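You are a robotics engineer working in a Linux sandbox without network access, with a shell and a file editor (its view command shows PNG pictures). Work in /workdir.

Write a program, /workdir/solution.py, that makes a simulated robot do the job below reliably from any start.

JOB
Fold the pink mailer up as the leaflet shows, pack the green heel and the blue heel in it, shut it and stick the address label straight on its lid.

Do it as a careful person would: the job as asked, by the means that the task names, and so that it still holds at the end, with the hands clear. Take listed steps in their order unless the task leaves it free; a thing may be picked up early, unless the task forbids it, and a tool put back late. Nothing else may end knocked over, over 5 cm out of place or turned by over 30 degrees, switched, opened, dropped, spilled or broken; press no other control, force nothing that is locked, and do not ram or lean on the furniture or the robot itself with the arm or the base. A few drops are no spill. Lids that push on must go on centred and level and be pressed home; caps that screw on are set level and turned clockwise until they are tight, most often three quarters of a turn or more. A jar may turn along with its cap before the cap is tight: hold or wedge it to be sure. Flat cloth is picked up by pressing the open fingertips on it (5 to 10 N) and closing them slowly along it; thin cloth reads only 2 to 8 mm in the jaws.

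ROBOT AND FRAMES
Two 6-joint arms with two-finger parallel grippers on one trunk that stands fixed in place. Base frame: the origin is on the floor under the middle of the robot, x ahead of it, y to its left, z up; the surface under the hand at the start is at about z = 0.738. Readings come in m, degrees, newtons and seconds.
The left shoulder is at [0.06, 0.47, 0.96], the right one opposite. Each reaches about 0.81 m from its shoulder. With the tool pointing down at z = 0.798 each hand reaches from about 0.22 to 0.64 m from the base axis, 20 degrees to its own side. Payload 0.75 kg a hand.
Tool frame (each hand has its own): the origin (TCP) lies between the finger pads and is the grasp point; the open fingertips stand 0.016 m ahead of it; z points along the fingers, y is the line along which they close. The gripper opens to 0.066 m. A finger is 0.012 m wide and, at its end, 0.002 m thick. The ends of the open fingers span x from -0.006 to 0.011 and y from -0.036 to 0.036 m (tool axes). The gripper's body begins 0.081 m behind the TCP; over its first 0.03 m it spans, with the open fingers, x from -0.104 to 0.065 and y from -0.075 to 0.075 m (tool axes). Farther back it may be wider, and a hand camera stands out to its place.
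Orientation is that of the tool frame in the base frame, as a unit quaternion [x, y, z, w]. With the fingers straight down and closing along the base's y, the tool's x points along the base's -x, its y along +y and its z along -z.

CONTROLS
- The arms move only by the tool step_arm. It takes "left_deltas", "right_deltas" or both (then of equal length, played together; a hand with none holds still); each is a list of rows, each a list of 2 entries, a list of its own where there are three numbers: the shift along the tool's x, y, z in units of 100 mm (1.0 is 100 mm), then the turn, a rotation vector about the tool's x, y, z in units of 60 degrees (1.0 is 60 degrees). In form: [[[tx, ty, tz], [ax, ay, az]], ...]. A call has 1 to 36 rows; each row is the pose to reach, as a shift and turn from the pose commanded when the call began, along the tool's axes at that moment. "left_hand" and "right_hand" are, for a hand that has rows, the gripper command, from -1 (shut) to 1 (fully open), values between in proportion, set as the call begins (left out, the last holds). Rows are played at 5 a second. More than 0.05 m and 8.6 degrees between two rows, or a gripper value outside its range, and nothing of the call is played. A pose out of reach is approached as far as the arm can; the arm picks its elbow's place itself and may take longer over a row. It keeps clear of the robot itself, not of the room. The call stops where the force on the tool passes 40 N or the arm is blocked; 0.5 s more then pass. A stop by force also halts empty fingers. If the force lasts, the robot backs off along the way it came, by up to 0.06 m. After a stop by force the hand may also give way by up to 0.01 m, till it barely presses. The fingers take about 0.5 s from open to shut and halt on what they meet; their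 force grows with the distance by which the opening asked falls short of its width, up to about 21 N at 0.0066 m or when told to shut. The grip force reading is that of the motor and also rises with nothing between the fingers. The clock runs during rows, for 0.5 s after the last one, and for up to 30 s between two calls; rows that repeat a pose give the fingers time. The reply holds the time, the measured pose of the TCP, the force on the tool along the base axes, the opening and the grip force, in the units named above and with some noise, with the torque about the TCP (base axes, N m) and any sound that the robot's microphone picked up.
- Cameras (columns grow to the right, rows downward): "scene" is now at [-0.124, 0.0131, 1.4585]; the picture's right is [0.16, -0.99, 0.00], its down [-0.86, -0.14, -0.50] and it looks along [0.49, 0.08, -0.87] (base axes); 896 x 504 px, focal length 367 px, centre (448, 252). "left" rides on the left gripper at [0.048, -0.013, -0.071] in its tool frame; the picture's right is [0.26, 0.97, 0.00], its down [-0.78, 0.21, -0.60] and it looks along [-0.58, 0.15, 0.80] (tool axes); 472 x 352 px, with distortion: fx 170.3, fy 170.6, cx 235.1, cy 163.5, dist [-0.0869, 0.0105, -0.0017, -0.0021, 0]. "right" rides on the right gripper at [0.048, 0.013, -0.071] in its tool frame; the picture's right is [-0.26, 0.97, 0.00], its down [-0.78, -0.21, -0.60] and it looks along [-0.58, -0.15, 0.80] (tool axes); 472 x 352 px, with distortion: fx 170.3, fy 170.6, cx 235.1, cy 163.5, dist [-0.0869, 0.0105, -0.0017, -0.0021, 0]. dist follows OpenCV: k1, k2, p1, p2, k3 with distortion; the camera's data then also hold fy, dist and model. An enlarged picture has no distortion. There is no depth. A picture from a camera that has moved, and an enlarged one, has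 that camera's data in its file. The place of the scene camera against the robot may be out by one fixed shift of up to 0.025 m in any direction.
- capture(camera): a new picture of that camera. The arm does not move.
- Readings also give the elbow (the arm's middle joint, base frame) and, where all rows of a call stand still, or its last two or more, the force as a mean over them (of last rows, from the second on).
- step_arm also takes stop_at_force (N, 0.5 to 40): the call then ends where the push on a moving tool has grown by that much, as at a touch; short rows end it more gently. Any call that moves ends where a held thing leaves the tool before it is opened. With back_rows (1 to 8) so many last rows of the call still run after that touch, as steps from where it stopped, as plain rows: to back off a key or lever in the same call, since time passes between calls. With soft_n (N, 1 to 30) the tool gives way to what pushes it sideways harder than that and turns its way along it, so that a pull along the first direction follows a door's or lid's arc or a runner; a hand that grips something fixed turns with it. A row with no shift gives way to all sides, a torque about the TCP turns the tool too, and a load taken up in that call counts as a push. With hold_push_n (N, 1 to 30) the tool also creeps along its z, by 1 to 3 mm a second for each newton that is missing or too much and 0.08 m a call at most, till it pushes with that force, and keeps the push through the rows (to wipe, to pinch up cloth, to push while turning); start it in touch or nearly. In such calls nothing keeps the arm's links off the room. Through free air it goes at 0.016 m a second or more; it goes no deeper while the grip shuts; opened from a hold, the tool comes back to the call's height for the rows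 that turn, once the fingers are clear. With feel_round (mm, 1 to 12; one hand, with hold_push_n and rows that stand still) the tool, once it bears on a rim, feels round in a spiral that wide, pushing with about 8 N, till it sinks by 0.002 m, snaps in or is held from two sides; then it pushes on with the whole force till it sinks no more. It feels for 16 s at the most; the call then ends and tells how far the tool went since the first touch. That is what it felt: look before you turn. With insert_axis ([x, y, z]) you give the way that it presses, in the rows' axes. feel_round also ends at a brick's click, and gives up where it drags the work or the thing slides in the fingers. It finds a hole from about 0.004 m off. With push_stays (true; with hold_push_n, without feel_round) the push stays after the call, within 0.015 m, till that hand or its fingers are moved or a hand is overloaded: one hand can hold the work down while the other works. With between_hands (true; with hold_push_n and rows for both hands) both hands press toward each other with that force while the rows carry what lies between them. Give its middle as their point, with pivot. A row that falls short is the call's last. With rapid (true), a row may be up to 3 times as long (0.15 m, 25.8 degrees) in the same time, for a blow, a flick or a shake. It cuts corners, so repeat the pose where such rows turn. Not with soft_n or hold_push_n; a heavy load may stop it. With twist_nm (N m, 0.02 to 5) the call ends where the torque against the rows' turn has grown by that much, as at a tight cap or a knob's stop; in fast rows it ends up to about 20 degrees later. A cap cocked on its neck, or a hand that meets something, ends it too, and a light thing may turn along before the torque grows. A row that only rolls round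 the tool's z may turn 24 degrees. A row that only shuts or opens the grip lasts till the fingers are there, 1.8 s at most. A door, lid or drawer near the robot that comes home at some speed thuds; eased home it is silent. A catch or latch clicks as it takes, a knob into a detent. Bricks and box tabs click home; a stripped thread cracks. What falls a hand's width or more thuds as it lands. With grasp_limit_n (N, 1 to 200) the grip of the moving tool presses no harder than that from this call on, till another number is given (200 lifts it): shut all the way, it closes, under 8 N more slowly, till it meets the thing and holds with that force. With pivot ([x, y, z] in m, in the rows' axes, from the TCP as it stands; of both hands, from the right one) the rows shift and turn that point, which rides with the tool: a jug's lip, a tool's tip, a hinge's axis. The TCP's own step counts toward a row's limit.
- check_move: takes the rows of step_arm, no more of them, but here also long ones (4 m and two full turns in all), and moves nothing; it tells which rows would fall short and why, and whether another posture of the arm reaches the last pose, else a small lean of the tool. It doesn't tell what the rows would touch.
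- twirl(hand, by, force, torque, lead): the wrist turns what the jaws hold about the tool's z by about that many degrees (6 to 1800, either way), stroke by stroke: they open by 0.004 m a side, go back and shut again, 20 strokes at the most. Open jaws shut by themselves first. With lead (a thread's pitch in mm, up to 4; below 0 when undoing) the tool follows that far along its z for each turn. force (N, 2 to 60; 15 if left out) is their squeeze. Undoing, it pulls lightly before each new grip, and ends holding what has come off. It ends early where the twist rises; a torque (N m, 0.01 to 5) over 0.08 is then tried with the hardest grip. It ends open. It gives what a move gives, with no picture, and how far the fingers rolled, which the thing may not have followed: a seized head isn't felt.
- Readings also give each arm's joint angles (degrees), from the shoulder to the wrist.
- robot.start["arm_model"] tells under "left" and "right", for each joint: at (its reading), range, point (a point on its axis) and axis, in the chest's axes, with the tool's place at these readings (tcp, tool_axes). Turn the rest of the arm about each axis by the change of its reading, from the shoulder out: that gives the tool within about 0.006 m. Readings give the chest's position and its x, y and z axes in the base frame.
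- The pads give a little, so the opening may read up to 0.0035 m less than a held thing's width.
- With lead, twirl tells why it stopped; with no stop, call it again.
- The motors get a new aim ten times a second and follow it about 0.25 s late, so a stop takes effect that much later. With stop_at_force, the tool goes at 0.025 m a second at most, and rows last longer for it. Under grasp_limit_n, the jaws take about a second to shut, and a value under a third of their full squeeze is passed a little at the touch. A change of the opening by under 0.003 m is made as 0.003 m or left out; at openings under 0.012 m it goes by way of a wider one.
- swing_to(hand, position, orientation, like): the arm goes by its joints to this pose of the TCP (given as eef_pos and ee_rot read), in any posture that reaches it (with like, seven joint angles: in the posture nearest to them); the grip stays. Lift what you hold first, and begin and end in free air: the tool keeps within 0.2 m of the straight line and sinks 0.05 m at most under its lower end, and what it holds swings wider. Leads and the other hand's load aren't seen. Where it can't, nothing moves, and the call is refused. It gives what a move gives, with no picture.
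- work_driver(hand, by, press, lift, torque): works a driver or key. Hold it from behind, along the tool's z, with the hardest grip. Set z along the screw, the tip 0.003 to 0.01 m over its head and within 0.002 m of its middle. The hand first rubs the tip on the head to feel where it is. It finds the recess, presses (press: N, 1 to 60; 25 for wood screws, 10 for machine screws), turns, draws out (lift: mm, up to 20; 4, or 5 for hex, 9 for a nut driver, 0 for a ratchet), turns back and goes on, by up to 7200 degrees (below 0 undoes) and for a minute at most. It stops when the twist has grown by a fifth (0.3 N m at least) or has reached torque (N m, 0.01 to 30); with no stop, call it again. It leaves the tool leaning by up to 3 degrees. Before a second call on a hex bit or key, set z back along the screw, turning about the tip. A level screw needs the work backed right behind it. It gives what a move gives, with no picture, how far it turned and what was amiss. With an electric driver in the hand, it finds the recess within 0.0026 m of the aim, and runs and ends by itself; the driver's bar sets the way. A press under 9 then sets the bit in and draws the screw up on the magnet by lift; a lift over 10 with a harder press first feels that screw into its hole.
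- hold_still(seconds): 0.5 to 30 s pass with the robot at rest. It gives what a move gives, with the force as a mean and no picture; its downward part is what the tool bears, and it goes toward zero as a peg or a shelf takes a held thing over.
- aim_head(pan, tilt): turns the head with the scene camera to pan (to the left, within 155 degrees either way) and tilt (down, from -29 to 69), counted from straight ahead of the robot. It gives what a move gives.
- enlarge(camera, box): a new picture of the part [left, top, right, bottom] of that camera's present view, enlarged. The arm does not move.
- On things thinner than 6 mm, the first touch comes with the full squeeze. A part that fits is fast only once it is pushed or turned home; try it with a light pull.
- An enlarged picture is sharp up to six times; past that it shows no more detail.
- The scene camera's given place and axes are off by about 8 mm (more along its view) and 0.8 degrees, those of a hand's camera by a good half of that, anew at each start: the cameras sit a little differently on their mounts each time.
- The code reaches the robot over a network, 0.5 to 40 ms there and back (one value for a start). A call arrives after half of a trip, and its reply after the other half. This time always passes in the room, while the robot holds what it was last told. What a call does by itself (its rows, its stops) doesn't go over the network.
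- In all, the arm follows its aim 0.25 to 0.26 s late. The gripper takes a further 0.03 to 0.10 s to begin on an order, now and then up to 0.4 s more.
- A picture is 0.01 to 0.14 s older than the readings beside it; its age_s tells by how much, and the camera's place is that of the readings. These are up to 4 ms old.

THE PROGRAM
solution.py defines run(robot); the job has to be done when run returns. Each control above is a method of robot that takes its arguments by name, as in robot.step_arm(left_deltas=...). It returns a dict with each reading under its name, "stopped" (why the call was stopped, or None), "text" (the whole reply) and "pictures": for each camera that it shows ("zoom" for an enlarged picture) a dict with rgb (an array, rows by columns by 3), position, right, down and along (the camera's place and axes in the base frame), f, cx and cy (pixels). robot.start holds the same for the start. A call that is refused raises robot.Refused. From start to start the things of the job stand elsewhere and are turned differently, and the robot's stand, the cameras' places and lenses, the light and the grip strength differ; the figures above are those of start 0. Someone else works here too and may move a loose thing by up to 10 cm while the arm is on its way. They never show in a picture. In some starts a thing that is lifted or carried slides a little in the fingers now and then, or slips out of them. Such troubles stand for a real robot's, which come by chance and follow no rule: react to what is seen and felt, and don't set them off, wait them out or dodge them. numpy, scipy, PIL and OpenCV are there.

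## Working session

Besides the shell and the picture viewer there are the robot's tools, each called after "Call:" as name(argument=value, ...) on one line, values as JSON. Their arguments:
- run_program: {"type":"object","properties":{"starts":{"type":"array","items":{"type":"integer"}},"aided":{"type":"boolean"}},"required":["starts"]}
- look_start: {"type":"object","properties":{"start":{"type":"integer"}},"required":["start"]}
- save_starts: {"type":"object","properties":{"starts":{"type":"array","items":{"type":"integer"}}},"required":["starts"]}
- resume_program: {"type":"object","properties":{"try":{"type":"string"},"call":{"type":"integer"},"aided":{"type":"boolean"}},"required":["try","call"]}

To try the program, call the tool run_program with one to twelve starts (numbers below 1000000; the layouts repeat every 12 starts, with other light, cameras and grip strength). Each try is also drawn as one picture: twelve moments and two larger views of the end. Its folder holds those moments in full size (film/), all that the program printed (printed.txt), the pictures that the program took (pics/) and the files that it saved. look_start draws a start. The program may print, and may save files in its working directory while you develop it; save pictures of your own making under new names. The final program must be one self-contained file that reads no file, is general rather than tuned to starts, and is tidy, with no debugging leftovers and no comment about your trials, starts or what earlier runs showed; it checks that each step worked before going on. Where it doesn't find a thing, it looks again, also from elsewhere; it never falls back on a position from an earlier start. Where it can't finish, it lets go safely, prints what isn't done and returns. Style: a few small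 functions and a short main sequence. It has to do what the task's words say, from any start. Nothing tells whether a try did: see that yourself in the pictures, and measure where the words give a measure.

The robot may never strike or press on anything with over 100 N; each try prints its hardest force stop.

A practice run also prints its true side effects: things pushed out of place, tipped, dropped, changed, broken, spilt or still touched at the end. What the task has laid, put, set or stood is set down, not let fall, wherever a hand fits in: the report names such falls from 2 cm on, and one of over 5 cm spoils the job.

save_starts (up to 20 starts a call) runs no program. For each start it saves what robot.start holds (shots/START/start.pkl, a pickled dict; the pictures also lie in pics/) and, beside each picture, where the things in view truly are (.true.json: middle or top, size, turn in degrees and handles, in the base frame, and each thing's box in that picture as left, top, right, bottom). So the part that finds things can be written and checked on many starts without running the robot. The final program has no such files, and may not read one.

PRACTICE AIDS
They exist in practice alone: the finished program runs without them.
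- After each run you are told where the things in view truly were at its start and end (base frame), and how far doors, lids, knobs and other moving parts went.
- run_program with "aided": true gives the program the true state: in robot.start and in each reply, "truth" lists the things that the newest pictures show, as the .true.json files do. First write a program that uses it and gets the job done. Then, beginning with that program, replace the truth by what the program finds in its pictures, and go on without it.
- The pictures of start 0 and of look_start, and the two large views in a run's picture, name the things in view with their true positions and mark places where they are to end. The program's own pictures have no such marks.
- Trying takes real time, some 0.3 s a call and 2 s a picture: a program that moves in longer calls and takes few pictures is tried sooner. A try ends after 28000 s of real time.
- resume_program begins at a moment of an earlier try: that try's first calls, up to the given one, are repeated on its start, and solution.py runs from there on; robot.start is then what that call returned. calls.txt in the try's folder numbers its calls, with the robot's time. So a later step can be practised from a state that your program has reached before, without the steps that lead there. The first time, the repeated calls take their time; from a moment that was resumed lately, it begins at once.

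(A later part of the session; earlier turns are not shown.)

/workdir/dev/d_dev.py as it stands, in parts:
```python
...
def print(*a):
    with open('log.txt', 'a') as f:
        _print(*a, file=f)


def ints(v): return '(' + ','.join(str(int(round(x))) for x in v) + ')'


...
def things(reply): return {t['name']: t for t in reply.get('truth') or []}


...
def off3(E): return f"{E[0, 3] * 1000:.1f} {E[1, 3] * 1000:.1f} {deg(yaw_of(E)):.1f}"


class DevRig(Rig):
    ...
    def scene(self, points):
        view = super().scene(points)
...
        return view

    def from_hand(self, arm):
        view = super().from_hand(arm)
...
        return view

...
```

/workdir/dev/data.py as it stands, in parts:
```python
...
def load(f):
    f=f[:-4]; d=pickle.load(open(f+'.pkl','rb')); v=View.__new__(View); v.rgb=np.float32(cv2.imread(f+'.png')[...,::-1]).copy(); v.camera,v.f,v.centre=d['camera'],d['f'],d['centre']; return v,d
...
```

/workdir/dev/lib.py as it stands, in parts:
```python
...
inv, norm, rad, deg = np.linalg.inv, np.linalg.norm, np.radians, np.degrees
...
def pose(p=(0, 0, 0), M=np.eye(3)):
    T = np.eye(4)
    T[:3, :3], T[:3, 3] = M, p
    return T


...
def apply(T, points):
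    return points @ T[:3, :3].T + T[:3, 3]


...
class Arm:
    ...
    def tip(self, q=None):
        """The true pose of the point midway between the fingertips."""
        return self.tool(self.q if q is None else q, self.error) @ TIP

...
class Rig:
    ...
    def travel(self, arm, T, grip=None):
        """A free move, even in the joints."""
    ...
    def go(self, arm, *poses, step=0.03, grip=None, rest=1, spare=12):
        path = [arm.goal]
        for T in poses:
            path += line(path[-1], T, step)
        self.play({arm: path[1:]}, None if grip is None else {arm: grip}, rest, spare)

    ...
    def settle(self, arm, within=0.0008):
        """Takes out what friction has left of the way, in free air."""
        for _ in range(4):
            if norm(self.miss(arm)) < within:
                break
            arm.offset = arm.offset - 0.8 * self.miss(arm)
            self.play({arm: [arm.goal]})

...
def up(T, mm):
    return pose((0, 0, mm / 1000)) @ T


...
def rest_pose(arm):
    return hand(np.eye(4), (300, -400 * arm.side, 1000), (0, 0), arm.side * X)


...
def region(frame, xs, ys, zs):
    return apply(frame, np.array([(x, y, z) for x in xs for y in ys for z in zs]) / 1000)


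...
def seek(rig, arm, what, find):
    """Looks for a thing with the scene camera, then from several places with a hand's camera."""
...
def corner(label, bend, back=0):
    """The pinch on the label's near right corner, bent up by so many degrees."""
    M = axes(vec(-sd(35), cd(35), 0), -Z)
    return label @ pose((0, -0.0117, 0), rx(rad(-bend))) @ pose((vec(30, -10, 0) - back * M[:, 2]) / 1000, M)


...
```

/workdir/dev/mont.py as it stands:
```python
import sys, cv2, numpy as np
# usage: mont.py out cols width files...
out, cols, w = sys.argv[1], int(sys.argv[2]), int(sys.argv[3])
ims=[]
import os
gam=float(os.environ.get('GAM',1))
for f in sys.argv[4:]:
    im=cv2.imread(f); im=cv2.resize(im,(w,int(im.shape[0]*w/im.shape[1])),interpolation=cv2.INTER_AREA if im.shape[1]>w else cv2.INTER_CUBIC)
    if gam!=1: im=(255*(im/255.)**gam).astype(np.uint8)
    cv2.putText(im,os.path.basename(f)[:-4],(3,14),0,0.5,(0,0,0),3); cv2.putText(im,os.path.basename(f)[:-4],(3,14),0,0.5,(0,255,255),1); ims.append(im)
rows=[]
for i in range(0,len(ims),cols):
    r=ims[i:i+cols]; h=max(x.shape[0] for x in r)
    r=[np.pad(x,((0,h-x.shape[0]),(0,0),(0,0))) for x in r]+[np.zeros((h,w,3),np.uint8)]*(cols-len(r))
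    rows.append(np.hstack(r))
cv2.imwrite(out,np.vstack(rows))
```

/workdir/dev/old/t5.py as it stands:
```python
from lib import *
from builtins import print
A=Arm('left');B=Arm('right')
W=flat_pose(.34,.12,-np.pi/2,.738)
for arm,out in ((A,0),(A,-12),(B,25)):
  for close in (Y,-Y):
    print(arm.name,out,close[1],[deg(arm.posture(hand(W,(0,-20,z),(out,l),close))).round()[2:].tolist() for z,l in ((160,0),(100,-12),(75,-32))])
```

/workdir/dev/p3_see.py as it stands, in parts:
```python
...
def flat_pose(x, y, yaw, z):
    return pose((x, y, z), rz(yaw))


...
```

```bash
cd /workdir/dev; cat d_dev.py x_common.py e1.py build.py sum.py show.sh
```

```text
# ---------------------------------------------------------------- DEV
import pickle, base64, zlib, time
np.set_printoptions(precision=1, suppress=True, linewidth=200)
_print = print


def print(*a):
    with open('log.txt', 'a') as f:
        _print(*a, file=f)


def ints(v): return '(' + ','.join(str(int(round(x))) for x in v) + ')'


NAMES = ['front wall', 'back wall', 'lid', 'tuck flap'] + [s + ' ' + n for s in ('left', 'right') for n in ('front ear', 'back ear', 'outer wall', 'wall top', 'inner wall', 'lid wing')]
SHORT = ['F', 'B', 'L', 'T'] + [s + n for s in 'lr' for n in ('fe', 'be', 'o', 't', 'i', 'w')]
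KEYS = [('front', 0), ('back', 0), ('lid', 0), ('tuck', 0)] + [(k, s) for s in (-1, 1) for k in ('front ear', 'back ear', 'outer', 'top', 'inner', 'wing')]
PIV = {'': (0, 0), ' front wall': (0, -54), ' back wall': (0, 54), ' right outer wall': (88.3, 0), ' left outer wall': (-88.3, 0)}
CEN = {' front wall': (0, -84), ' lid': (0, 167.6), ' right outer wall': (118.75, 0), ' left outer wall': (-118.75, 0), ' right inner wall': (185, 0), ' left inner wall': (-185, 0), ' back wall': (0, 84.65)}


def things(reply): return {t['name']: t for t in reply.get('truth') or []}


def true_box(reply):
    tr = things(reply)
    if 'pink mailer' not in tr:
        if 'pink mailer lid' in tr and tr['pink mailer lid']['now'] > 85 and 'pink mailer front wall' in tr:
            w = tr['pink mailer front wall']
            return flat_pose(*w['pivot'][:2], rad(tr['pink mailer lid'].get('yaw', -90)), w['pivot'][2]) @ pose((0, .054, 0)) if 0 else None
        return None
    m = tr['pink mailer']
    pairs = [(v, tr['pink mailer' + k].get('pivot', m['centre'])[:2]) for k, v in PIV.items() if 'pink mailer' + k in tr]
    pairs += [(v, tr['pink mailer' + k]['centre'][:2]) for k, v in CEN.items() if 'pink mailer' + k in tr and abs(tr['pink mailer' + k]['centre'][2] - m['centre'][2]) < .0015 and abs(tr['pink mailer' + k]['now']) < 2]
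    A, B = np.array(pairs, float).transpose(1, 0, 2)
    x = least_squares(lambda x: np.r_[(A @ rz(x[2])[:2, :2].T + x[:2] - B * 1000).ravel(), deg(x[2]) - m['yaw']], vec(*m['centre'][:2], rad(m['yaw']) / 1000) * 1000).x
    return flat_pose(x[0] / 1000, x[1] / 1000, x[2], m['centre'][2] - 0.0015)


def true_angles(reply):
    tr = {k.replace('pink mailer ', ''): t for k, t in things(reply).items()}
    ang = {k: tr[n]['now'] for n, k in zip(NAMES, KEYS) if n in tr}
    if 'lid' not in tr and 'right lid wing' in tr and 'pink mailer' in tr and tr['right lid wing']['now'] > 30:
        w = tr['right lid wing']; c = apply(inv(true_box(reply)), vec(*w['centre'])) * 1000
        ang[LID] = deg(np.arctan2(55 - c[1], c[2] - 62.8) - np.arctan2(23.2 * np.sin(rad(w['now'])), 53))
    return ang


def off3(E): return f"{E[0, 3] * 1000:.1f} {E[1, 3] * 1000:.1f} {deg(yaw_of(E)):.1f}"


class DevRig(Rig):
    log = []
    stage, gauge, quiet, seen_q, n = 0, None, (), [], 0
    expected = {}
    trust = 'eyes'          # or 'truth'

    @property
    def fake(self): return type(self.robot._r).__name__ == 'Fake'

    def trace(self, plans, reply):
        DevRig.clock = reply.get("clock", 0)
        self.log.append(({a.name: (a.q.copy(), a.aim.copy(), a.way.copy(), a.command.copy(), a.offset.copy(), a.force.copy()) for a in plans}))
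        for l in reply['text'].split('\n'):
            if l and not l.startswith(('left_', 'right_', 'chest', 'head', 'clock', 'right joints', 'left joints', 'stops so')):
                print('   !', l[:150])
        b = self.true()
        if b is not None:
            last = getattr(DevRig, 'last', b)
            if not near(b, last, 4, 2): print(f'   ~ box moved {off3(inv(last) @ b)} call {self.robot.count}', *[a.name[0] + ints(self.fingertip(a)) for a in plans])
            DevRig.last = b

    def true(self):
        b = true_box(self.reply)
        if b is None or self.gauge is None: return None
        b = self.gauge @ b
        b[2, 3] = self.table
        return b

    def say(self, tag, *arms):
        s = tag
        B = np.eye(4) if self.box is None else inv(self.box)
        for a in arms:
            s += f' | {a.name[0]} {ints(apply(B, a.tip()[:3, 3]) * 1000)} m{ints(B[:3, :3] @ self.miss(a) * 1000)} F{ints(B[:3, :3] @ a.force)} w{a.width * 1000:.1f} g{getattr(a, "squeeze", 0)}'
        ang = true_angles(self.reply)
        s += ' | ' + ' '.join(f"{n}{ang[k]:.0f}" for n, k in zip(SHORT, KEYS) if k in ang and abs(ang[k]) > 1.6 and (n in "LT" or abs(ang[k] - 90) > 2.6))
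        if self.true() is not None:
            tilt = things(self.reply)['pink mailer']['tilt']
            s += f" | off {off3(B @ self.true())}" + (f" t{tilt}" if tilt else '')
        print(s)

    def run(self, routes, grips=None, rest=1):
        for a, r in routes.items(): DevRig.seen_q += [(a.name[0], *deg(q)) for q in r]
        if self.fake: self.robot._r.check(routes, grips)
        super().run(routes, grips, rest)

    def joints_report(self, tag):
        for n in 'lr':
            Q = np.array([q[1:] for q in DevRig.seen_q if q[0] == n])
            if len(Q): print('#', tag, n, 'q3>%.0f |q4|<%.0f q5 %.0f..%.0f q6 %.0f..%.0f q2<%.0f' % (Q[:, 2].min(), abs(Q[:, 3]).max(), Q[:, 4].min(), Q[:, 4].max(), Q[:, 5].min(), Q[:, 5].max(), Q[:, 1].max()))
        DevRig.seen_q = []

    def mark(self, tag, *arms):
        if not tag.startswith(self.quiet): self.say('  ' + tag, *arms)

    def keep(self, tag, view, **more):
        DevRig.n += 1
        cv2.imwrite(f's{DevRig.n:03d}_{tag.replace(" ", "_")}.png', view.rgb[..., ::-1].astype(np.uint8))
        pickle.dump(dict(camera=view.camera, f=view.f, centre=view.centre, truth=self.reply.get('truth'), gauge=self.gauge, true=self.true(), stage=self.stage, **more),
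                    open(f's{DevRig.n:03d}_{tag.replace(" ", "_")}.pkl', 'wb'))

    def scene(self, points):
        view = super().scene(points)
        if not self.fake: self.keep(f'st{self.stage}', view, box=self.box, angles=dict(self.angles), expected=self.expected)
        return view

    def from_hand(self, arm):
        view = super().from_hand(arm)
        if not self.fake and self.stage: self.keep(f'st{self.stage}_{arm.name}', view, box=self.box, angles=dict(self.angles), expected=self.expected)
        return view

    def track(self, view, box, angles, doubtful):
        if self.fake: return box, angles, 1
        t = time.process_time()
        b, a, cover = track(view, box, angles, doubtful)
        tb, ta = self.true(), true_angles(self.reply)
        print(f' look s{DevRig.n} {time.process_time() - t:.0f}s cover {cover:.2f} moved {off3(inv(box) @ b)}', '' if tb is None else 'err ' + off3(inv(tb) @ b),
              ' '.join(f"{n}{a.get(k, 0):.0f}" + (f"/{ta[k]:.0f}" if k in ta and abs(ta[k] - a.get(k, 0)) > 4 else '') for n, k in zip(SHORT, KEYS)
                       if k in doubtful or (k in ta and abs(ta[k] - a.get(k, 0)) > 6)))
        if self.trust == 'truth':
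            return (b if tb is None else tb), {k: ta.get(k, angles[k]) for k in angles}, 1
        return b, a, cover

    def passed(self, what):
        if what == 'survey' and true_box(self.reply) is not None:
            self.gauge = self.box @ inv(true_box(self.reply))
            print('gauge', off3(inv(true_box(self.reply)) @ self.box), f'z {self.gauge[2, 3] * 1000:.1f}')
        if what == 'survey': self.table = self.box[2, 3]; cv2.imwrite('backdrop.png', self.backdrop.rgb[..., ::-1].astype(np.uint8))
        if self.fake: self.joints_report(what)
        print(f'== {self.stage} {what} ok, call {self.robot.count}, t {getattr(DevRig, "clock", 0):.0f}')

    def again(self, what):
        if what != 'placing the mailer': print('AGAIN', what)

    def shot(self, tag, *arms):
        if not self.fake: self.scene(BENCH)
        self.say(f'  {tag} s{DevRig.n}', *arms)

    def save(self, name):
        state = {k: v for k, v in self.__dict__.items() if k not in ('robot', 'reply', 'arms')}
        self.eye.rgb = None
        state['backdrop'] = {'_obj': 'View', **self.backdrop.__dict__, 'rgb': cv2.imencode('.jpg', self.backdrop.rgb.astype(np.uint8), [1, 97])[1]}
        pickle.dump(zlib.compress(pickle.dumps({k: ({'_obj': type(v).__name__, **v.__dict__} if hasattr(v, '__dict__') else v) for k, v in state.items()})), open(f'state_{name}.pkl', 'wb'))
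        open('states.txt', 'a').write(f'STATE {name} after call {self.robot.count}\n')

    def load(self):
        for k, v in pickle.loads(zlib.decompress(base64.b64decode(STATE))).items():
            if isinstance(v, dict) and '_obj' in v:
                o = globals()[v['_obj']].__new__(globals()[v['_obj']])
                o.__dict__.update({a: b for a, b in v.items() if a != '_obj'})
                v = o
            setattr(self, k, v)
        self.arms = (self.left, self.right)
        self.backdrop.rgb = np.float32(cv2.imdecode(self.backdrop.rgb, 1))
        cv2.imwrite('backdrop.png', self.backdrop.rgb[..., ::-1].astype(np.uint8))
        if self.fake: self.robot._r.attach(self)


class Counted:
    def __init__(self, robot, count=0):
        self._r, self.count, self.start, self.Refused = robot, count, robot.start, robot.Refused

    def __getattr__(self, k):
        f = getattr(self._r, k)

        def call(**kw):
            self.count += 1
            return f(**kw)
        return call


_look = look


def look(rig, expected={}):
    DevRig.expected = expected
    _look(rig, expected)


def guarded(body):
    def run(robot):
        rig = DevRig(Counted(robot, COUNT))
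        if STATE: rig.load()
        try:
            body(rig, *rig.arms)
        except (Failed, robot.Refused) as e:
            print('FAILED', e)
            if rig.fake: raise
            if rig.box is not None: rig.shot('failed', *rig.arms)
        pickle.dump(rig.log, open('log.pkl', 'wb'))
    return run


def stages(rig, last=99):
    for i, (f, *args) in enumerate(job(rig)):
        if rig.stage == i <= last:
            f(rig, *args)
            rig.stage += 1
            rig.save(rig.stage)

def Bv(rig, *v): return rig.box[:3, :3] @ vec(*v)
def onpanel(rig, A, finger, name):
    b = rig.true()
    if b is None: b = rig.box
    return apply(inv(folded({**rig.angles, **true_angles(rig.reply)})[name]), apply(inv(b) @ A.tip(), vec(0, finger * A.width / 2, 0)) * 1000)

@guarded
def run(rig, L, R):
    rig.quiet=('sight','blank')
    stages(rig, 20)
"""build.py exp.py [run_dir state_name]: concatenates the parts into ../solution.py"""
import sys, glob, base64, pickle, re, os
os.chdir(os.path.dirname(os.path.abspath(__file__)))
src=''.join(open(f).read() for f in sorted(glob.glob('p[0-9]*_*.py'),key=lambda f:f.split('_')[0].ljust(4,'0')))+open('d_dev.py').read()+open('x_common.py').read()
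if len(sys.argv)>2:
    run=sys.argv[2]
    n=re.findall(rf'STATE {sys.argv[3]} after call (\d+)',open(f'../runs/{run}/states.txt').read())[-1]
    src+=f"\nSTATE={base64.b64encode(pickle.load(open(f'../runs/{run}/state_{sys.argv[3]}.pkl','rb')))!r}\nCOUNT={n}\n"
    print('resume',run,'call',n)
else: src+="\nSTATE=None\nCOUNT=0\n"
open('lib.py','w').write(src)
open('../solution.py','w').write(src+open(sys.argv[1]).read())
"""sum.py N: one line per run + troubles"""
import sys,os,re
runs=sorted(os.listdir('/workdir/runs'))[-int(sys.argv[1]):]
for r in runs:
    try: L=open(f'/workdir/runs/{r}/log.txt').read().split('\n')
    except FileNotFoundError: print(r,'no log'); continue
    st=0; out=[]
    for i,l in enumerate(L):
        if l.startswith('=='): st=int(l.split()[1])+1; last=l
        elif l.startswith(('gauge','   ~')) or 'click' in l or not l: pass
        elif l.startswith(' look'):
            m=re.search(r'err (\S+) (\S+) (\S+)',l)
            if m and (max(abs(float(m[1])),abs(float(m[2])))>3 or abs(float(m[3]))>1.5): out.append(f'{i}:[{st}]{l[:110]}')
        elif not l.startswith('  ') or l.startswith('   !'): out.append(f'{i}:[{st}] {l.strip()[:130]}')
    print('#',r,last if st else '')
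    for o in out[:int(os.environ.get('N',7))]: print('  ',o)
    os.system(f'grep -A30 Traceback /workdir/runs/{r}/printed.txt | tail -4')
#!/bin/bash
# show.sh [n-th newest run or dir] [grep -v pattern]: log of a run
cd /workdir; if [ -d "runs/$1" ] && [ -n "$1" ]; then d=runs/$1; else d=runs/$(ls runs | sort | tail -${1:-1} | head -1); fi; echo $d
grep -v "${2:-^zzz}" $d/log.txt 2>/dev/null | cut -c1-200 ; grep -A22 Traceback $d/printed.txt | tail -5
```

```bash
cd /workdir; sed -n 165,215p runs/090_start12/log.txt | cut -c1-190; echo ------; sed -n 148,200p runs/090_start4/log.txt | cut -c1-190; ls runs/090_start12 | grep -v pkl | tr '\n' ' '
```

```text
  shut | r (9,-33,61) m(3,-3,-4) F(4,-1,18) w0.0 g26.2 | L92 T88 rt85 ri95 | off 1.6 -0.3 2.2
 look s41 0s cover 0.98 moved 0.0 -1.0 1.7 err -0.4 -1.2 -0.2 L96/92 T90
== 17 shutting the lid ok, call 545, t 1001
   ~ box moved -1.0 29.2 1.8 call 551 l(-2,30,63)
  leg | l (-2,30,63) m(-4,6,1) F(-6,-6,6) w65.9 g0.0 | L92 T88 rt85 ri95 | off -0.8 30.7 2.2
 look s42 0s cover 0.98 moved -3.0 6.0 2.0 err -0.7 -0.6 -0.2 
== 18 placing the mailer ok, call 556, t 1020
  label seen [0. 0.] | L92 T88 | off 0.9 1.0 0.4
  peel | r (312,112,87) m(1,-1,-2) F(-1,5,-5) w0.0 g25.8 | L92 T88 | off 0.8 0.9 0.4
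  peel | r (308,110,97) m(0,-2,-2) F(-1,5,-5) w0.0 g26.0 | L92 T88 | off 0.8 0.9 0.4
  peel | r (305,111,150) m(-3,-2,0) F(0,0,-3) w0.0 g25.7 | L92 T88 | off 0.8 0.9 0.4
  laid False | r (42,-20,73) m(0,0,0) F(4,-2,1) w0.0 g25.6 | L92 T88 rt85 ri95 | off 0.7 0.8 0.2
  dab | l (2,11,66) m(-2,-1,0) F(-5,-2,13) w24.0 g0.1 | L92 T88 rt85 ri95 | off 1.2 1.0 0.2
   ~ box moved 1.2 8.9 -1.1 call 584 l(-16,1,71)
  dab | l (-17,0,66) m(-1,0,0) F(-2,-1,11) w45.8 g0.0 | L92 T88 rt85 ri95 | off 2.3 10.0 -0.9
   ~ box moved -1.3 -19.0 0.4 call 586 l(-17,2,73)
  dab | l (-20,0,66) m(-4,0,1) F(-3,-1,11) w0.0 g23.3 | L91 T88 rt85 ri95 | off 0.8 -8.9 -0.4
   ~ box moved 1.1 8.9 0.9 call 588 l(11,11,70)
  dab | l (10,10,67) m(-2,-2,1) F(-3,-1,11) w24.0 g0.0 | L92 T88 rt85 ri95 | off 1.9 -0.0 0.4
  dab | l (38,11,66) m(-2,-1,0) F(-5,-2,10) w24.3 g0.4 | L92 T88 rt85 ri95 | off 2.2 0.0 0.2
  dab | l (10,-25,65) m(-2,-2,0) F(-2,0,10) w10.2 g0.1 | L92 T88 rt85 ri95 | off 3.1 -0.0 0.1
  dab | l (38,-24,65) m(-2,-1,0) F(-2,-1,9) w10.2 g0.1 | L92 T88 rt85 ri95 | off 3.7 0.8 0.2
 look s46 0s cover 0.97 moved 3.0 0.0 0.2 err -0.7 -0.6 0.1 
AGAIN the label
  label seen [-0. -0.] | L92 | off 0.8 1.0 0.2
  peel | r (308,110,87) m(0,-1,-1) F(-2,4,-4) w0.0 g26.5 | L92 | off 0.8 1.0 0.2
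  peel | r (305,110,98) m(0,-1,-1) F(0,4,-4) w0.0 g26.0 | L92 | off 0.8 1.0 0.2
  peel | r (305,111,151) m(0,-1,0) F(1,-1,-3) w0.0 g25.6 | L92 T88 | off 0.8 1.0 0.2
  laid False | r (42,-20,73) m(0,0,0) F(-1,0,-4) w0.0 g25.8 | L92 T88 rt85 ri95 | off 0.7 0.8 -0.1
  dab | l (2,11,66) m(-2,-1,0) F(-4,-1,11) w24.0 g0.1 | L92 T88 rt85 ri95 | off 1.2 1.1 -0.0
   ~ box moved 1.2 7.9 0.9 call 629 l(-18,1,71)
  dab | l (-19,0,66) m(-3,0,0) F(-3,-2,10) w45.8 g0.1 | L92 T88 rt85 ri95 | off 2.6 9.0 0.8
   ~ box moved -0.7 -17.9 1.2 call 631 l(-18,1,72)
  dab | l (-19,0,66) m(-3,0,1) F(-4,-2,12) w0.0 g24.3 | L92 T88 rt85 ri95 | off 2.6 -9.0 2.2
   ~ box moved 1.1 7.0 -0.1 call 633 l(10,11,73)
  dab | l (9,11,67) m(-3,-1,1) F(-3,-2,10) w24.0 g0.0 | L92 T88 rt85 ri95 | off 4.2 -2.0 2.0
  dab | l (38,10,66) m(-2,-2,0) F(-2,1,11) w24.0 g0.4 | L92 T88 rt85 ri95 | off 5.2 -1.1 1.7
  dab | l (11,-24,65) m(-1,-1,0) F(-3,0,10) w9.9 g0.1 | L91 T88 rt85 ri95 | off 5.8 -4.0 1.2
  dab | l (38,-23,65) m(-2,0,0) F(-2,0,9) w9.9 g0.0 | L92 T88 rt85 ri95 | off 6.7 -3.1 1.1
 look s51 0s cover 0.97 moved 6.5 -4.0 1.0 err -0.6 -0.6 -0.2 
AGAIN the label
FAILED the label
  failed s53 | l (-207,-16,147) m(0,-1,-3) F(3,6,-2) w9.9 g0.0 | r (192,-72,150) m(0,-2,0) F(-3,1,-4) w8.0 g0.0 | L91 rt85 ri95 | off 0.6 0.7 0.2
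------
   ~ box moved -0.5 -7.3 -0.3 call 518 l(-99,37,134) r(100,35,130)
  bent | l (-72,30,134) m(0,3,3) F(-7,-3,2) w4.5 g33.0 | r (73,28,131) m(0,1,0) F(7,-2,0) w4.5 g32.8 | L-4 T3 lw94 rt86 ri93 rw93 | off 0.1 -4.2 -0.0 t3
  lid | l (-72,-16,82) m(0,1,2) F(-7,-2,12) w4.2 g32.9 | r (72,-17,78) m(-1,-1,-2) F(0,1,5) w4.8 g33.4 | L52 lw95 rt86 ri93 rw95 | off 0.3 -3.1 -0.1 t6
   ~ box moved 3.2 4.1 1.2 call 521 l(-74,-19,83) r(80,-17,80)
  straight | l (-74,-19,83) m(4,-3,-1) F(-1,-2,4) w1.9 g33.6 | r (80,-17,80) m(1,-1,-5) F(-10,2,-6) w4.2 g32.6 | L49 rt86 ri93 | off 3.5 1.0 1.1 t2
  out | l (-76,-18,83) m(2,-3,-2) F(-3,-2,3) w1.9 g33.1 | r (79,-62,107) m(0,0,-3) F(-4,2,-3) w22.4 g0.1 | L48 T3 rt86 | off 2.3 0.9 -0.8
  left | l (-76,-18,83) m(2,-3,-2) F(-2,-2,3) w1.9 g33.1 | r (108,-62,139) m(-1,0,-1) F(-6,1,-3) w22.4 g0.1 | L48 T3 rt86 | off 2.5 1.0 -0.7
  on lid s44 | l (-76,-18,82) m(2,-3,-2) F(-3,-3,2) w1.9 g33.3 | r (9,-8,122) m(-1,4,8) F(-2,4,8) w0.0 g23.7 | L47 T3 rt86 | off 2.2 0.9 -0.9
   ~ box moved 2.3 -10.2 -3.3 call 529 l(-79,-63,109)
  out | l (-79,-63,109) m(0,1,-1) F(6,2,-4) w21.8 g0.1 | r (10,-10,114) m(0,2,0) F(-2,1,3) w0.0 g24.1 | L47 T3 rt86 | off 4.4 -9.3 -4.1
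  left | l (-108,-64,139) m(0,0,-1) F(4,1,-4) w21.8 g0.2 | r (10,-10,114) m(0,2,0) F(-1,3,3) w0.0 g24.1 | L47 T3 rt86 ri93 | off 4.4 -9.7 -4.1
   ~ box moved 0.2 -12.7 -1.4 call 531 r(11,-11,88)
  pressed | r (11,-11,88) m(1,1,0) F(-2,2,7) w0.0 g23.6 | L59 T3 rt86 ri93 | off 3.7 -22.4 -5.6
   ~ box moved -0.5 -7.9 -1.2 call 532 r(10,-12,148)
 look s45 1s cover 0.82 moved 1.5 -31.5 -6.8 err -0.8 -1.5 -0.1 L40 T91/3 lw90 rw88
== 16 the lid's wings ok, call 536, t 988
   ~ box moved -11.2 4.3 0.4 call 542 r(-5,-79,109)
   ~ box moved -9.7 1.1 5.7 call 543 r(-4,-44,72)
  tuck | l (-4,67,46) m(-4,8,1) F(-2,13,-2) w0.0 g25.6 | r (-4,-44,72) m(-3,-6,3) F(9,-10,5) w0.0 g23.5 | L27 T74 rt86 ri93 rw84 | off -20.1 6.7 6.1 t3
   ~ box moved -2.1 4.9 6.6 call 546 r(2,-47,171)
   ~ box moved 36.0 -26.5 25.8 call 547 r(8,4,104)
  rolled | l (-1,67,51) m(-1,8,6) F(1,7,-2) w0.0 g25.3 | r (8,4,104) m(1,4,0) F(8,-5,2) w49.6 g0.1 | L14 T145 rt86 ri93 rw52 | off 17.5 -10.2 37.7 t16
  settled | l (0,67,51) m(0,8,6) F(0,6,-2) w0.0 g25.4 | r (9,-1,104) m(2,1,0) F(5,-2,-4) w49.6 g0.0 | L14 T139 rt86 ri93 rw52 | off 17.0 -12.8 38.5 t18
   ~ box moved -6.5 0.1 -2.2 call 550 r(9,-11,71)
  close | l (1,65,51) m(1,6,6) F(2,6,-1) w0.0 g25.7 | r (9,-11,71) m(2,2,-4) F(0,1,4) w49.6 g0.1 | L15 T133 rt86 ri93 rw52 | off 11.8 -16.8 36.2 t15
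   ~ box moved -6.0 -19.5 8.5 call 551 r(7,-22,134)
  free | r (7,-22,134) m(1,0,-1) F(9,-4,0) w49.6 g0.0 | L19 T67 rt86 ri93 rw52 | off 18.5 -36.1 44.7 t27
   ~ box moved 2.0 -2.1 2.4 call 554 r(7,-25,68)
  shut | r (7,-25,68) m(1,5,3) F(-2,3,16) w0.0 g22.9 | L24 T105 rt86 ri93 rw52 | off 23.4 -37.9 47.1 t24
   ~ box moved 4.7 3.0 -0.1 call 555 r(5,-30,161)
   ~ box moved 0.7 -5.2 0.7 call 557 r(202,-8,211)
 look s46 0s cover 0.86 moved 28.0 -36.5 47.5 err -1.0 -1.4 -0.2 L24 T60 lw90/52 rw88/52
AGAIN shutting the lid
   ~ box moved 3.1 8.2 6.1 call 565 r(6,-34,71)
  tuck | l (3,67,51) m(3,8,6) F(-2,10,4) w0.0 g25.9 | r (6,-34,71) m(6,3,2) F(8,-17,5) w0.0 g22.9 | L23 T87 rt86 ri93 | off 3.6 7.1 7.6 t2
  rolled | l (2,63,51) m(2,4,6) F(1,6,0) w0.0 g26.0 | r (7,-7,107) m(0,1,3) F(2,-12,3) w49.3 g0.0 | L22 T152 lw51 rt86 rw52 | off 4.1 4.5 9.2 t2
  settled | l (2,65,51) m(2,6,6) F(1,7,2) w0.0 g25.6 | r (7,-4,107) m(0,1,3) F(3,-14,4) w49.0 g0.1 | L21 T153 lw51 rt86 rw52 | off 5.2 5.3 10.1 t3
  close | l (3,63,51) m(3,4,6) F(3,4,0) w0.0 g25.7 | r (10,-14,74) m(3,1,-1) F(-2,6,1) w49.6 g0.1 | L20 T151 rt86 ri93 rw52 | off 5.8 6.0 11.2
   ~ box moved 22.6 -25.0 31.4 call 572 r(12,-22,134)
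  free | r (12,-22,134) m(6,2,-1) F(4,-10,-2) w49.6 g0.0 | L16 T104 lw51 rt86 ri93 rw52 | off 32.9 -14.1 42.6 t23
  shut | r (12,-34,53) m(6,-4,-12) F(0,1,6) w0.0 g20.9 | L21 T138 rw52 | off 30.9 -12.1 44.0 t12
 look s47 1s cover 0.95 moved 35.0 -17.5 42.8 err 0.0 0.2 0.3 F104/90 L24 T82 lw90/51 rw88/52
AGAIN shutting the lid
FAILED shutting the lid
  failed s48 | l (21,243,150) m(0,0,0) F(6,-1,-3) w0.0 g26.1 | r (2,-163,210) m(-1,0,-1) F(5,6,0) w0.0 g20.9 | L23 T83 lw51 rt86 rw52 | off -0.0 -0.2 -0.3
backdrop.png calls.txt film film.png log.txt pics printed.txt s001_st0.png s002_st0.png s003_st0.png s004_st0.png s005_st0.png s006_st1.png s007_st1.png s008_st1.png s009_st1_left.png s010_st1.png s011_st1.png s012_st1.png s013_st1.png s014_st2.png s015_st2.png s016_st2.png s017_st3.png s018_st4.png s019_st4.png s020_st5.png s021_st6.png s022_st7.png s023_st8.png s024_st9.png s025_st10.png s026_st11.png s027_st12.png s028_st12.png s029_st13.png s030_st13.png s031_st14.png s032_st14_left.png s033_st14.png s034_st14.png s035_st15.png s036_st15_left.png s037_st15.png s038_st15.png s039_st16.png s040_st16.png s041_st17.png s042_st18.png s043_st19.png s044_st19.png s045_st19.png s046_st19.png s047_st19.png s048_st19.png s049_st19.png s050_st19.png s051_st19.png s052_st19.png s053_st19.png solution.py states.txt 
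```

```bash
cd /workdir/dev; cat data.py; python3 - <<'E'
import pickle,glob,numpy as np
np.set_printoptions(precision=4,suppress=True)
for run in ('090_start12','090_start13','090_start9','089_start2'):
  for f in sorted(glob.glob(f'../runs/{run}/s*st19*.pkl'))[:3]:
    d=pickle.load(open(f,'rb'))
    for t in d['truth'] or []:
        if 'label' in t['name'] and 'feeder' not in t['name']:
            c=np.array(t['centre']); print(f[8:],t['name'],c,(d['gauge']@np.r_[c,1])[:3],t.get('yaw'),t.get('tilt'),t.get('size'))
E
```

```text
from lib import *
from builtins import print
import glob,os
def load(f):
    f=f[:-4]; d=pickle.load(open(f+'.pkl','rb')); v=View.__new__(View); v.rgb=np.float32(cv2.imread(f+'.png')[...,::-1]).copy(); v.camera,v.f,v.centre=d['camera'],d['f'],d['centre']; return v,d
def backdrop(f,v):
    b=View.__new__(View); b.__dict__.update(v.__dict__); b.rgb=np.float32(cv2.imread(os.path.dirname(f)+'/backdrop.png')[...,::-1]).copy(); return b
090_start12/s043_st19.pkl address label [ 0.539 -0.195  0.813] [ 0.5392 -0.193   0.8129] -77.0 0 [0.085, 0.07, 0.0]
090_start12/s044_st19.pkl address label [ 0.539 -0.195  0.813] [ 0.5392 -0.193   0.8129] -77.0 0 [0.085, 0.07, 0.0]
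090_start12/s045_st19.pkl address label [ 0.539 -0.195  0.813] [ 0.5392 -0.193   0.8129] -77.0 0 [0.085, 0.07, 0.0]
090_start13/s048_st19.pkl address label [ 0.425 -0.22   0.812] [ 0.4323 -0.2134  0.8122] -77.0 0 [0.085, 0.07, 0.0]
090_start13/s049_st19.pkl address label [ 0.425 -0.22   0.812] [ 0.4323 -0.2134  0.8122] -77.0 0 [0.085, 0.07, 0.0]
090_start13/s050_st19.pkl address label [0.404 0.063 0.809] [0.4091 0.0694 0.8092] -88.0 10 [0.085, 0.07, 0.0]
090_start9/s043_st19.pkl address label [ 0.488 -0.182  0.822] [ 0.4905 -0.1822  0.824 ] -100.0 0 [0.085, 0.07, 0.0]
090_start9/s044_st19.pkl address label [ 0.488 -0.182  0.822] [ 0.4905 -0.1822  0.824 ] -100.0 0 [0.085, 0.07, 0.0]
090_start9/s045_st19.pkl address label [0.409 0.073 0.817] [0.4113 0.0727 0.819 ] -89.0 5 [0.085, 0.07, 0.0]
```

View /workdir/runs/090_start12/s044_st19.png

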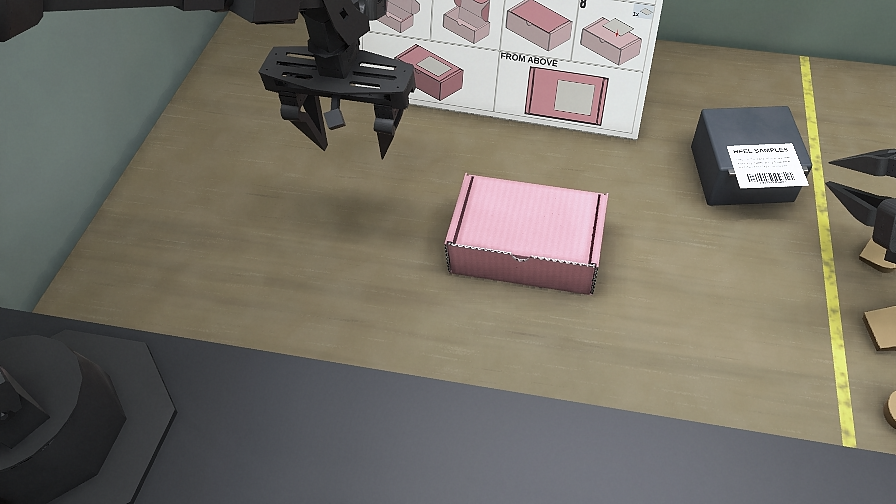

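```bash
cd /workdir/dev; cat > e2.py <<'E'

@guarded
def run(rig, L, R):
    arm, find = R, partial(labels_in, z=rig.box[2, 3] + 0.0755)
    rig.travel(arm, rest_pose(arm))
    label = seek(rig, arm, 'the label', find)
    t = things(rig.reply)['address label']
    TL = rig.gauge @ flat_pose(*t['centre'][:2], rad(t['yaw']), t['centre'][2])
    print('label err', off3(inv(TL) @ label), label[2,3], TL[2,3])
    def shot(tag):
        rig.scene(region(label, (-50, 90), (-70, 40), (-20, 30))); rig.from_hand(arm)
        print(tag, ints(apply(inv(label), arm.tip()[:3,3])*1000), arm.force, arm.width, [ (k,v['centre']) for k,v in things(rig.reply).items() if 'label' in k or 'tip' in k or 'finger' in k])
    rig.travel(arm, up(corner(label, 30, 40), 90), 0.024)
    rig.go(arm, up(corner(label, 30, 40), 20))
    rig.go(arm, corner(label, 30, 30))
    rig.settle(arm, 0.001)
    shot('before')
    rig.go(arm, up(corner(label, 30), -2), step=0.006)
    rig.settle(arm, 0.001)
    shot('in')
    rig.go(arm, corner(label, 30), grip=0, rest=3)
    shot('shut')
    for x, z in ((-2, 8), (-5, 18)):
        rig.go(arm, corner(label @ pose((x / 1000, 0, z / 1000)), 30), step=0.005)
        shot('peel')
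E
python3 build.py e2.py 090_start12 19
```

```text
resume 090_start12 call 556
```

Call:
resume_program(try="090_start12", call=556, aided=true)

```text
start 12: the program ran to its end; ended at 1040 s after 20 calls; force stops 0; side effects: none; picture: runs/091_start12/film.png
truly, at the start (base frame, m): pink mailer middle [0.304, 0.075, 0.739], turned -66.0 degrees; green heel middle [0.401, 0.393, 0.747], turned 170.0 degrees; pink mailer inside top [0.308, 0.076, 0.741], turned -66.0 degrees; blue heel middle [0.52, 0.429, 0.747], turned -83.0 degrees; address label middle [0.539, -0.195, 0.813], turned -77.0 degrees; pink mailer right outer wall middle [0.352, -0.034, 0.739], turned to -0.0 degrees (shut 90.0, open 0.0); pink mailer right wall top middle [0.366, -0.065, 0.739], turned to 0.0 degrees (shut 90.0, open 0.0); pink mailer right inner wall middle [0.38, -0.096, 0.739], turned to 0.0 degrees (shut 90.0, open 0.0); pink mailer right front ear middle [0.272, -0.058, 0.739], turned to -0.0 degrees (shut 90.0, open 0.0); pink mailer right back ear middle [0.424, 0.009, 0.739], turned to 0.0 degrees (shut 90.0, open 0.0); pink mailer left lid wing middle [0.418, 0.233, 0.739], turned to 0.0 degrees (shut 90.0, open 0.0); pink mailer left back ear middle [0.336, 0.208, 0.739], turned to 0.0 degrees (shut 90.0, open 0.0); pink mailer front wall middle [0.227, 0.041, 0.739], turned to 0.0 degrees (shut 90.0, open 0.0); pink mailer back wall middle [0.382, 0.109, 0.739], turned to -0.0 degrees (shut 90.0, open 0.0); pink mailer left inner wall middle [0.229, 0.245, 0.739], turned to 0.0 degrees (shut 90.0, open 0.0); pink mailer right lid wing middle [0.498, 0.052, 0.739], turned to 0.0 degrees (shut 90.0, open 0.0)
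truly, at the end (base frame, m): pink mailer middle [0.414, 0.086, 0.739], turned -90.0 degrees; green heel middle [0.408, 0.059, 0.75], turned 1.0 degrees; pink mailer inside top [0.418, 0.086, 0.741], turned -90.0 degrees; blue heel middle [0.408, 0.118, 0.75], turned -180.0 degrees; address label middle [0.539, -0.195, 0.813], turned -77.0 degrees; label feeder middle [0.586, -0.184, 0.775], turned -77.0 degrees; pink mailer left wall top middle [0.414, 0.171, 0.8], turned to 88.3 degrees (shut 90.0, open 0.0); small bare heel middle [0.475, -0.355, 0.746], turned -119.0 degrees; pink mailer left outer wall middle [0.414, 0.174, 0.77], turned to 89.5 degrees (shut 90.0, open 0.0); pink mailer left lid wing middle [0.416, 0.163, 0.776], turned to 89.0 degrees (shut 90.0, open 0.0); pink mailer left inner wall middle [0.414, 0.167, 0.77], turned to 91.1 degrees (shut 90.0, open 0.0); pink mailer left back ear middle [0.444, 0.171, 0.768], turned to 89.5 degrees (shut 90.0, open 0.0); large bare heel middle [0.37, -0.356, 0.749], turned -74.0 degrees; pink mailer lid middle [0.414, 0.086, 0.798], turned to 91.5 degrees (shut 90.0, open 0.0); pink mailer tuck flap middle [0.363, 0.086, 0.769], turned to 88.1 degrees (shut 90.0, open 0.0); pink mailer front wall middle [0.36, 0.086, 0.769], turned to 89.3 degrees (shut 90.0, open 0.0)
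truly, parts that move: pink mailer right outer wall turns from 90 (shut) to 0 (open) degrees: -0 at the start, -5.2 to 90.4 on the way, 89.6 at the end; pink mailer right wall top turns from 90 (shut) to 0 (open) degrees: 0 at the start, -0.4 to 90.2 on the way, 84.6 at the end; pink mailer right inner wall turns from 90 (shut) to 0 (open) degrees: 0 at the start, 0 to 110.4 on the way, 94.7 at the end; pink mailer right front ear turns from 90 (shut) to 0 (open) degrees: -0 at the start, -28 to 172 on the way, 89.5 at the end; pink mailer right back ear turns from 90 (shut) to 0 (open) degrees: 0 at the start, -27.8 to 158.1 on the way, 89.5 at the end; pink mailer left lid wing turns from 90 (shut) to 0 (open) degrees: 0 at the start, 0 to 94.1 on the way, 89 at the end; pink mailer left back ear turns from 90 (shut) to 0 (open) degrees: 0 at the start, -27.8 to 160.4 on the way, 89.5 at the end; pink mailer front wall turns from 90 (shut) to 0 (open) degrees: 0 at the start, 0 to 148.9 on the way, 89.3 at the end
```

```bash
cd /workdir/dev; ./show.sh; cd ../runs/091_start12; python3 ../../dev/mont.py /tmp/m.png 2 640 s00[2-9]*.png
```

```text
runs/091_start12
label err -2.7 -0.9 -0.4 0.8128591488584012 0.812859148858401
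before (47,-41,18) [ 4.8  0.2 -3.4] 0.024 [('address label', [0.539, -0.195, 0.813]), ('label feeder', [0.586, -0.184, 0.775])]
in (30,-21,3) [-5.  -1.3  2.6] 0.024 [('address label', [0.539, -0.195, 0.806]), ('label feeder', [0.586, -0.184, 0.775])]
shut (28,-23,2) [ 2.5  0.4 -4.5] 0.0 [('address label', [0.539, -0.195, 0.813]), ('label feeder', [0.586, -0.184, 0.775])]
peel (27,-22,11) [ 4.7  0.2 -5.2] 0.0 [('address label', [0.539, -0.195, 0.813]), ('label feeder', [0.586, -0.184, 0.775])]
peel (25,-22,22) [ 4.6  0.8 -5.4] 0.0 [('address label', [0.539, -0.195, 0.813]), ('label feeder', [0.586, -0.184, 0.775])]
```

View /tmp/m.png

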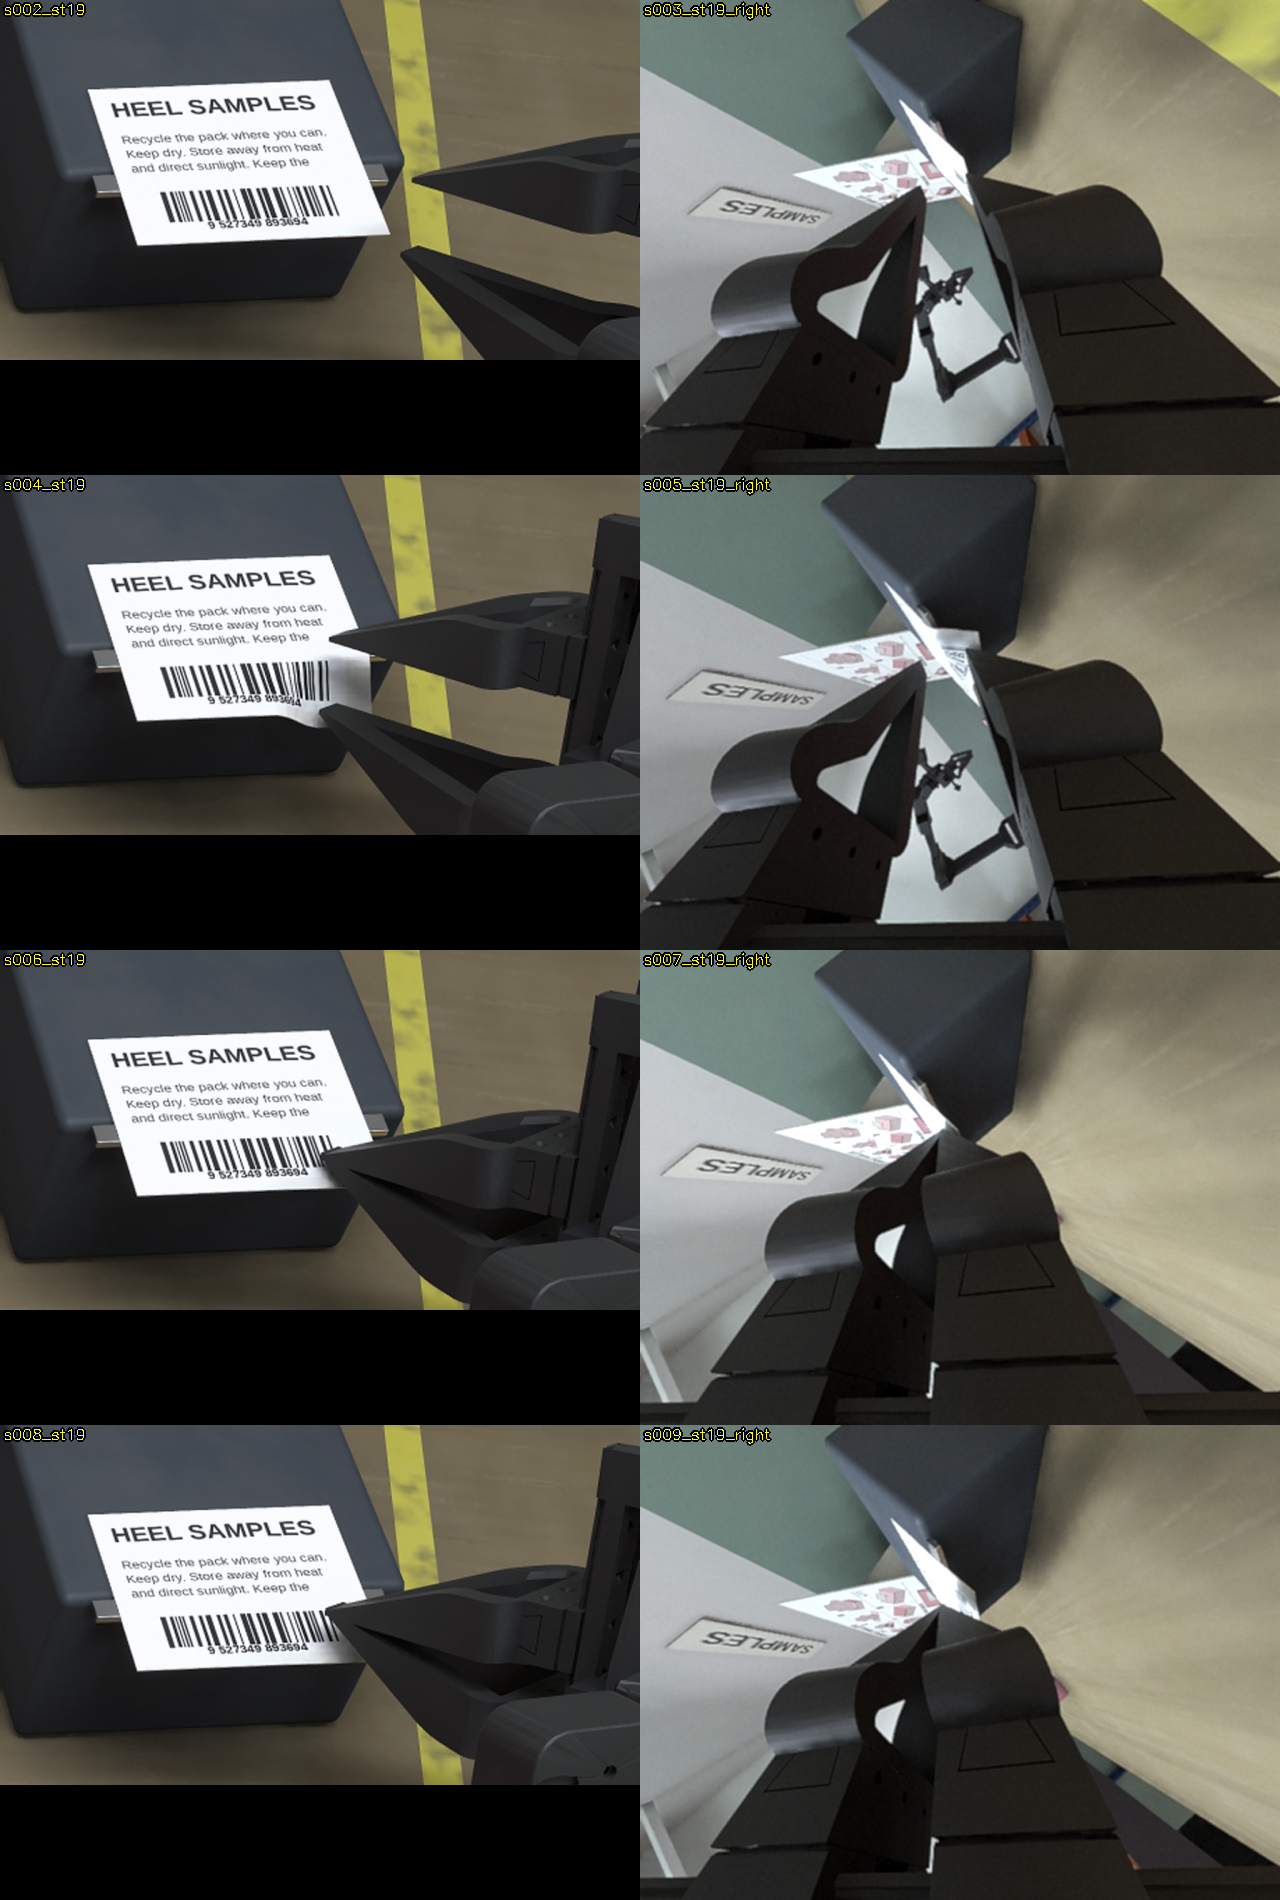

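```bash
cd /workdir/dev; cat t5.py t6.py; grep -h -A1 "on lid\|  pressed |" ../runs/090_start{12,13,9}/log.txt ../runs/089_start2/log.txt | grep -v "^--\|~" | cut -c1-150 | grep pressed;  grep -h -B1 "== 1[56] the lid" ../runs/090_start{12,13,9}/log.txt ../runs/089_start2/log.txt | grep look; python3 t5.py ../runs/090_start4/s043*.pkl ../runs/090_start12/s037*.pkl ../runs/090_start4/s045*.pkl
```

```text
"""t5.py pkl...: picture, votes and true sketch"""
from data import *
import sys
rows=[]
for f in sys.argv[1:]:
    v,d=load(f); b=backdrop(f,v); vote=v.votes(b)
    ang={**d['angles'],**true_angles({'truth':d['truth']})}
    sk=sketch(v,d['true'],ang); e=(cv2.morphologyEx(sk,cv2.MORPH_GRADIENT,np.ones((2,2)))>0)
    V=np.dstack([127+127*vote]*3); V[e]=(0,0,255)
    ys,xs=np.nonzero(sk); cy,cx=int(ys.mean()),int(xs.mean()); y0,x0=np.clip(cy-170,0,504-340),np.clip(cx-200,0,896-400)
    rows.append(np.vstack([v.rgb[y0:y0+340,x0:x0+400,::-1],V[y0:y0+340,x0:x0+400]]))
cv2.imwrite('/tmp/m.png',np.hstack(rows))
"""t6.py glob: re-runs the tracker on saved looks"""
from data import *
import sys,re
for r in sorted(glob.glob('/workdir/runs/'+sys.argv[1])):
    out=[]; cov=[]; errs=[]
    for l in open(r+'/log.txt'):
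        if l.startswith(' look'):
            f=glob.glob(r+'/s%03d_*.pkl'%int(l.split()[1][1:]))[0]; v,d=load(f); b=backdrop(f,v)
            if d['true'] is None or b.rgb.shape!=v.rgb.shape or v.f<900: continue
            ta=true_angles(d); exp=d.get('expected') or {}
            B,A,c=track(Likeness(v,b),d['box'],d['angles'],exp); E=inv(d['true'])@B; cov.append(c); errs.append((*E[:2,3]*1000,deg(yaw_of(E))))
            bad=[f'{n}{A[k]:.0f}/{ta[k]:.0f}' for n,k in zip(SHORT,KEYS) if k in exp and k in ta and abs(A[k]-ta[k])>7]
            if abs(E[:2,3]).max()>.0025 or bad: out.append(f"{f.split('/')[-1][:-4]} {off3(E)} {' '.join(bad)}")
    if errs: print(r.split('/')[-1],'cover>%.2f'%min(cov),'mean',np.mean(errs,0),'sd',np.std(errs,0),' | '.join(out[:6]))
  pressed | r (11,-14,86) m(1,-2,-2) F(-2,1,6) w0.0 g23.9 | L71 T4 rt85 ri95 | off 2.6 -3.4 -2.0
  pressed | r (12,-12,87) m(2,0,-1) F(-1,0,6) w0.0 g24.0 | L67 T6 rt84 ri95 | off 1.8 -14.6 -1.6
  pressed | r (12,-12,87) m(2,0,-1) F(-2,1,7) w0.0 g23.2 | L65 T4 rt86 ri94 | off 2.1 -18.3 -2.1
  pressed | r (10,-14,86) m(0,-2,-2) F(-2,1,6) w0.0 g19.2 | L71 T5 rt86 ri93 | off 3.4 -3.3 -2.8
 look s40 1s cover 0.87 moved 0.5 -13.0 -3.0 err -1.1 -3.6 -0.3 L46 T15/4 lw90 rw90
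 look s45 1s cover 0.73 moved 0.5 -26.5 -2.8 err -0.1 -4.5 -0.3 L46 T8 lw92/88 rw88
 look s40 1s cover 0.88 moved 2.5 -26.0 -3.0 err 0.6 -1.1 -0.4 L46 T8 lw88 rw88
 look s43 0s cover 0.52 moved 0.0 -14.5 -2.0 err -2.4 -3.9 0.4 L46 T18/5 lo106/90 lw86 rw85[ WARN:0@0.558] global loadsave.cpp:1063 imwrite_ Unsupported depth image for selected encoder is fallbacked to CV_8U.
```

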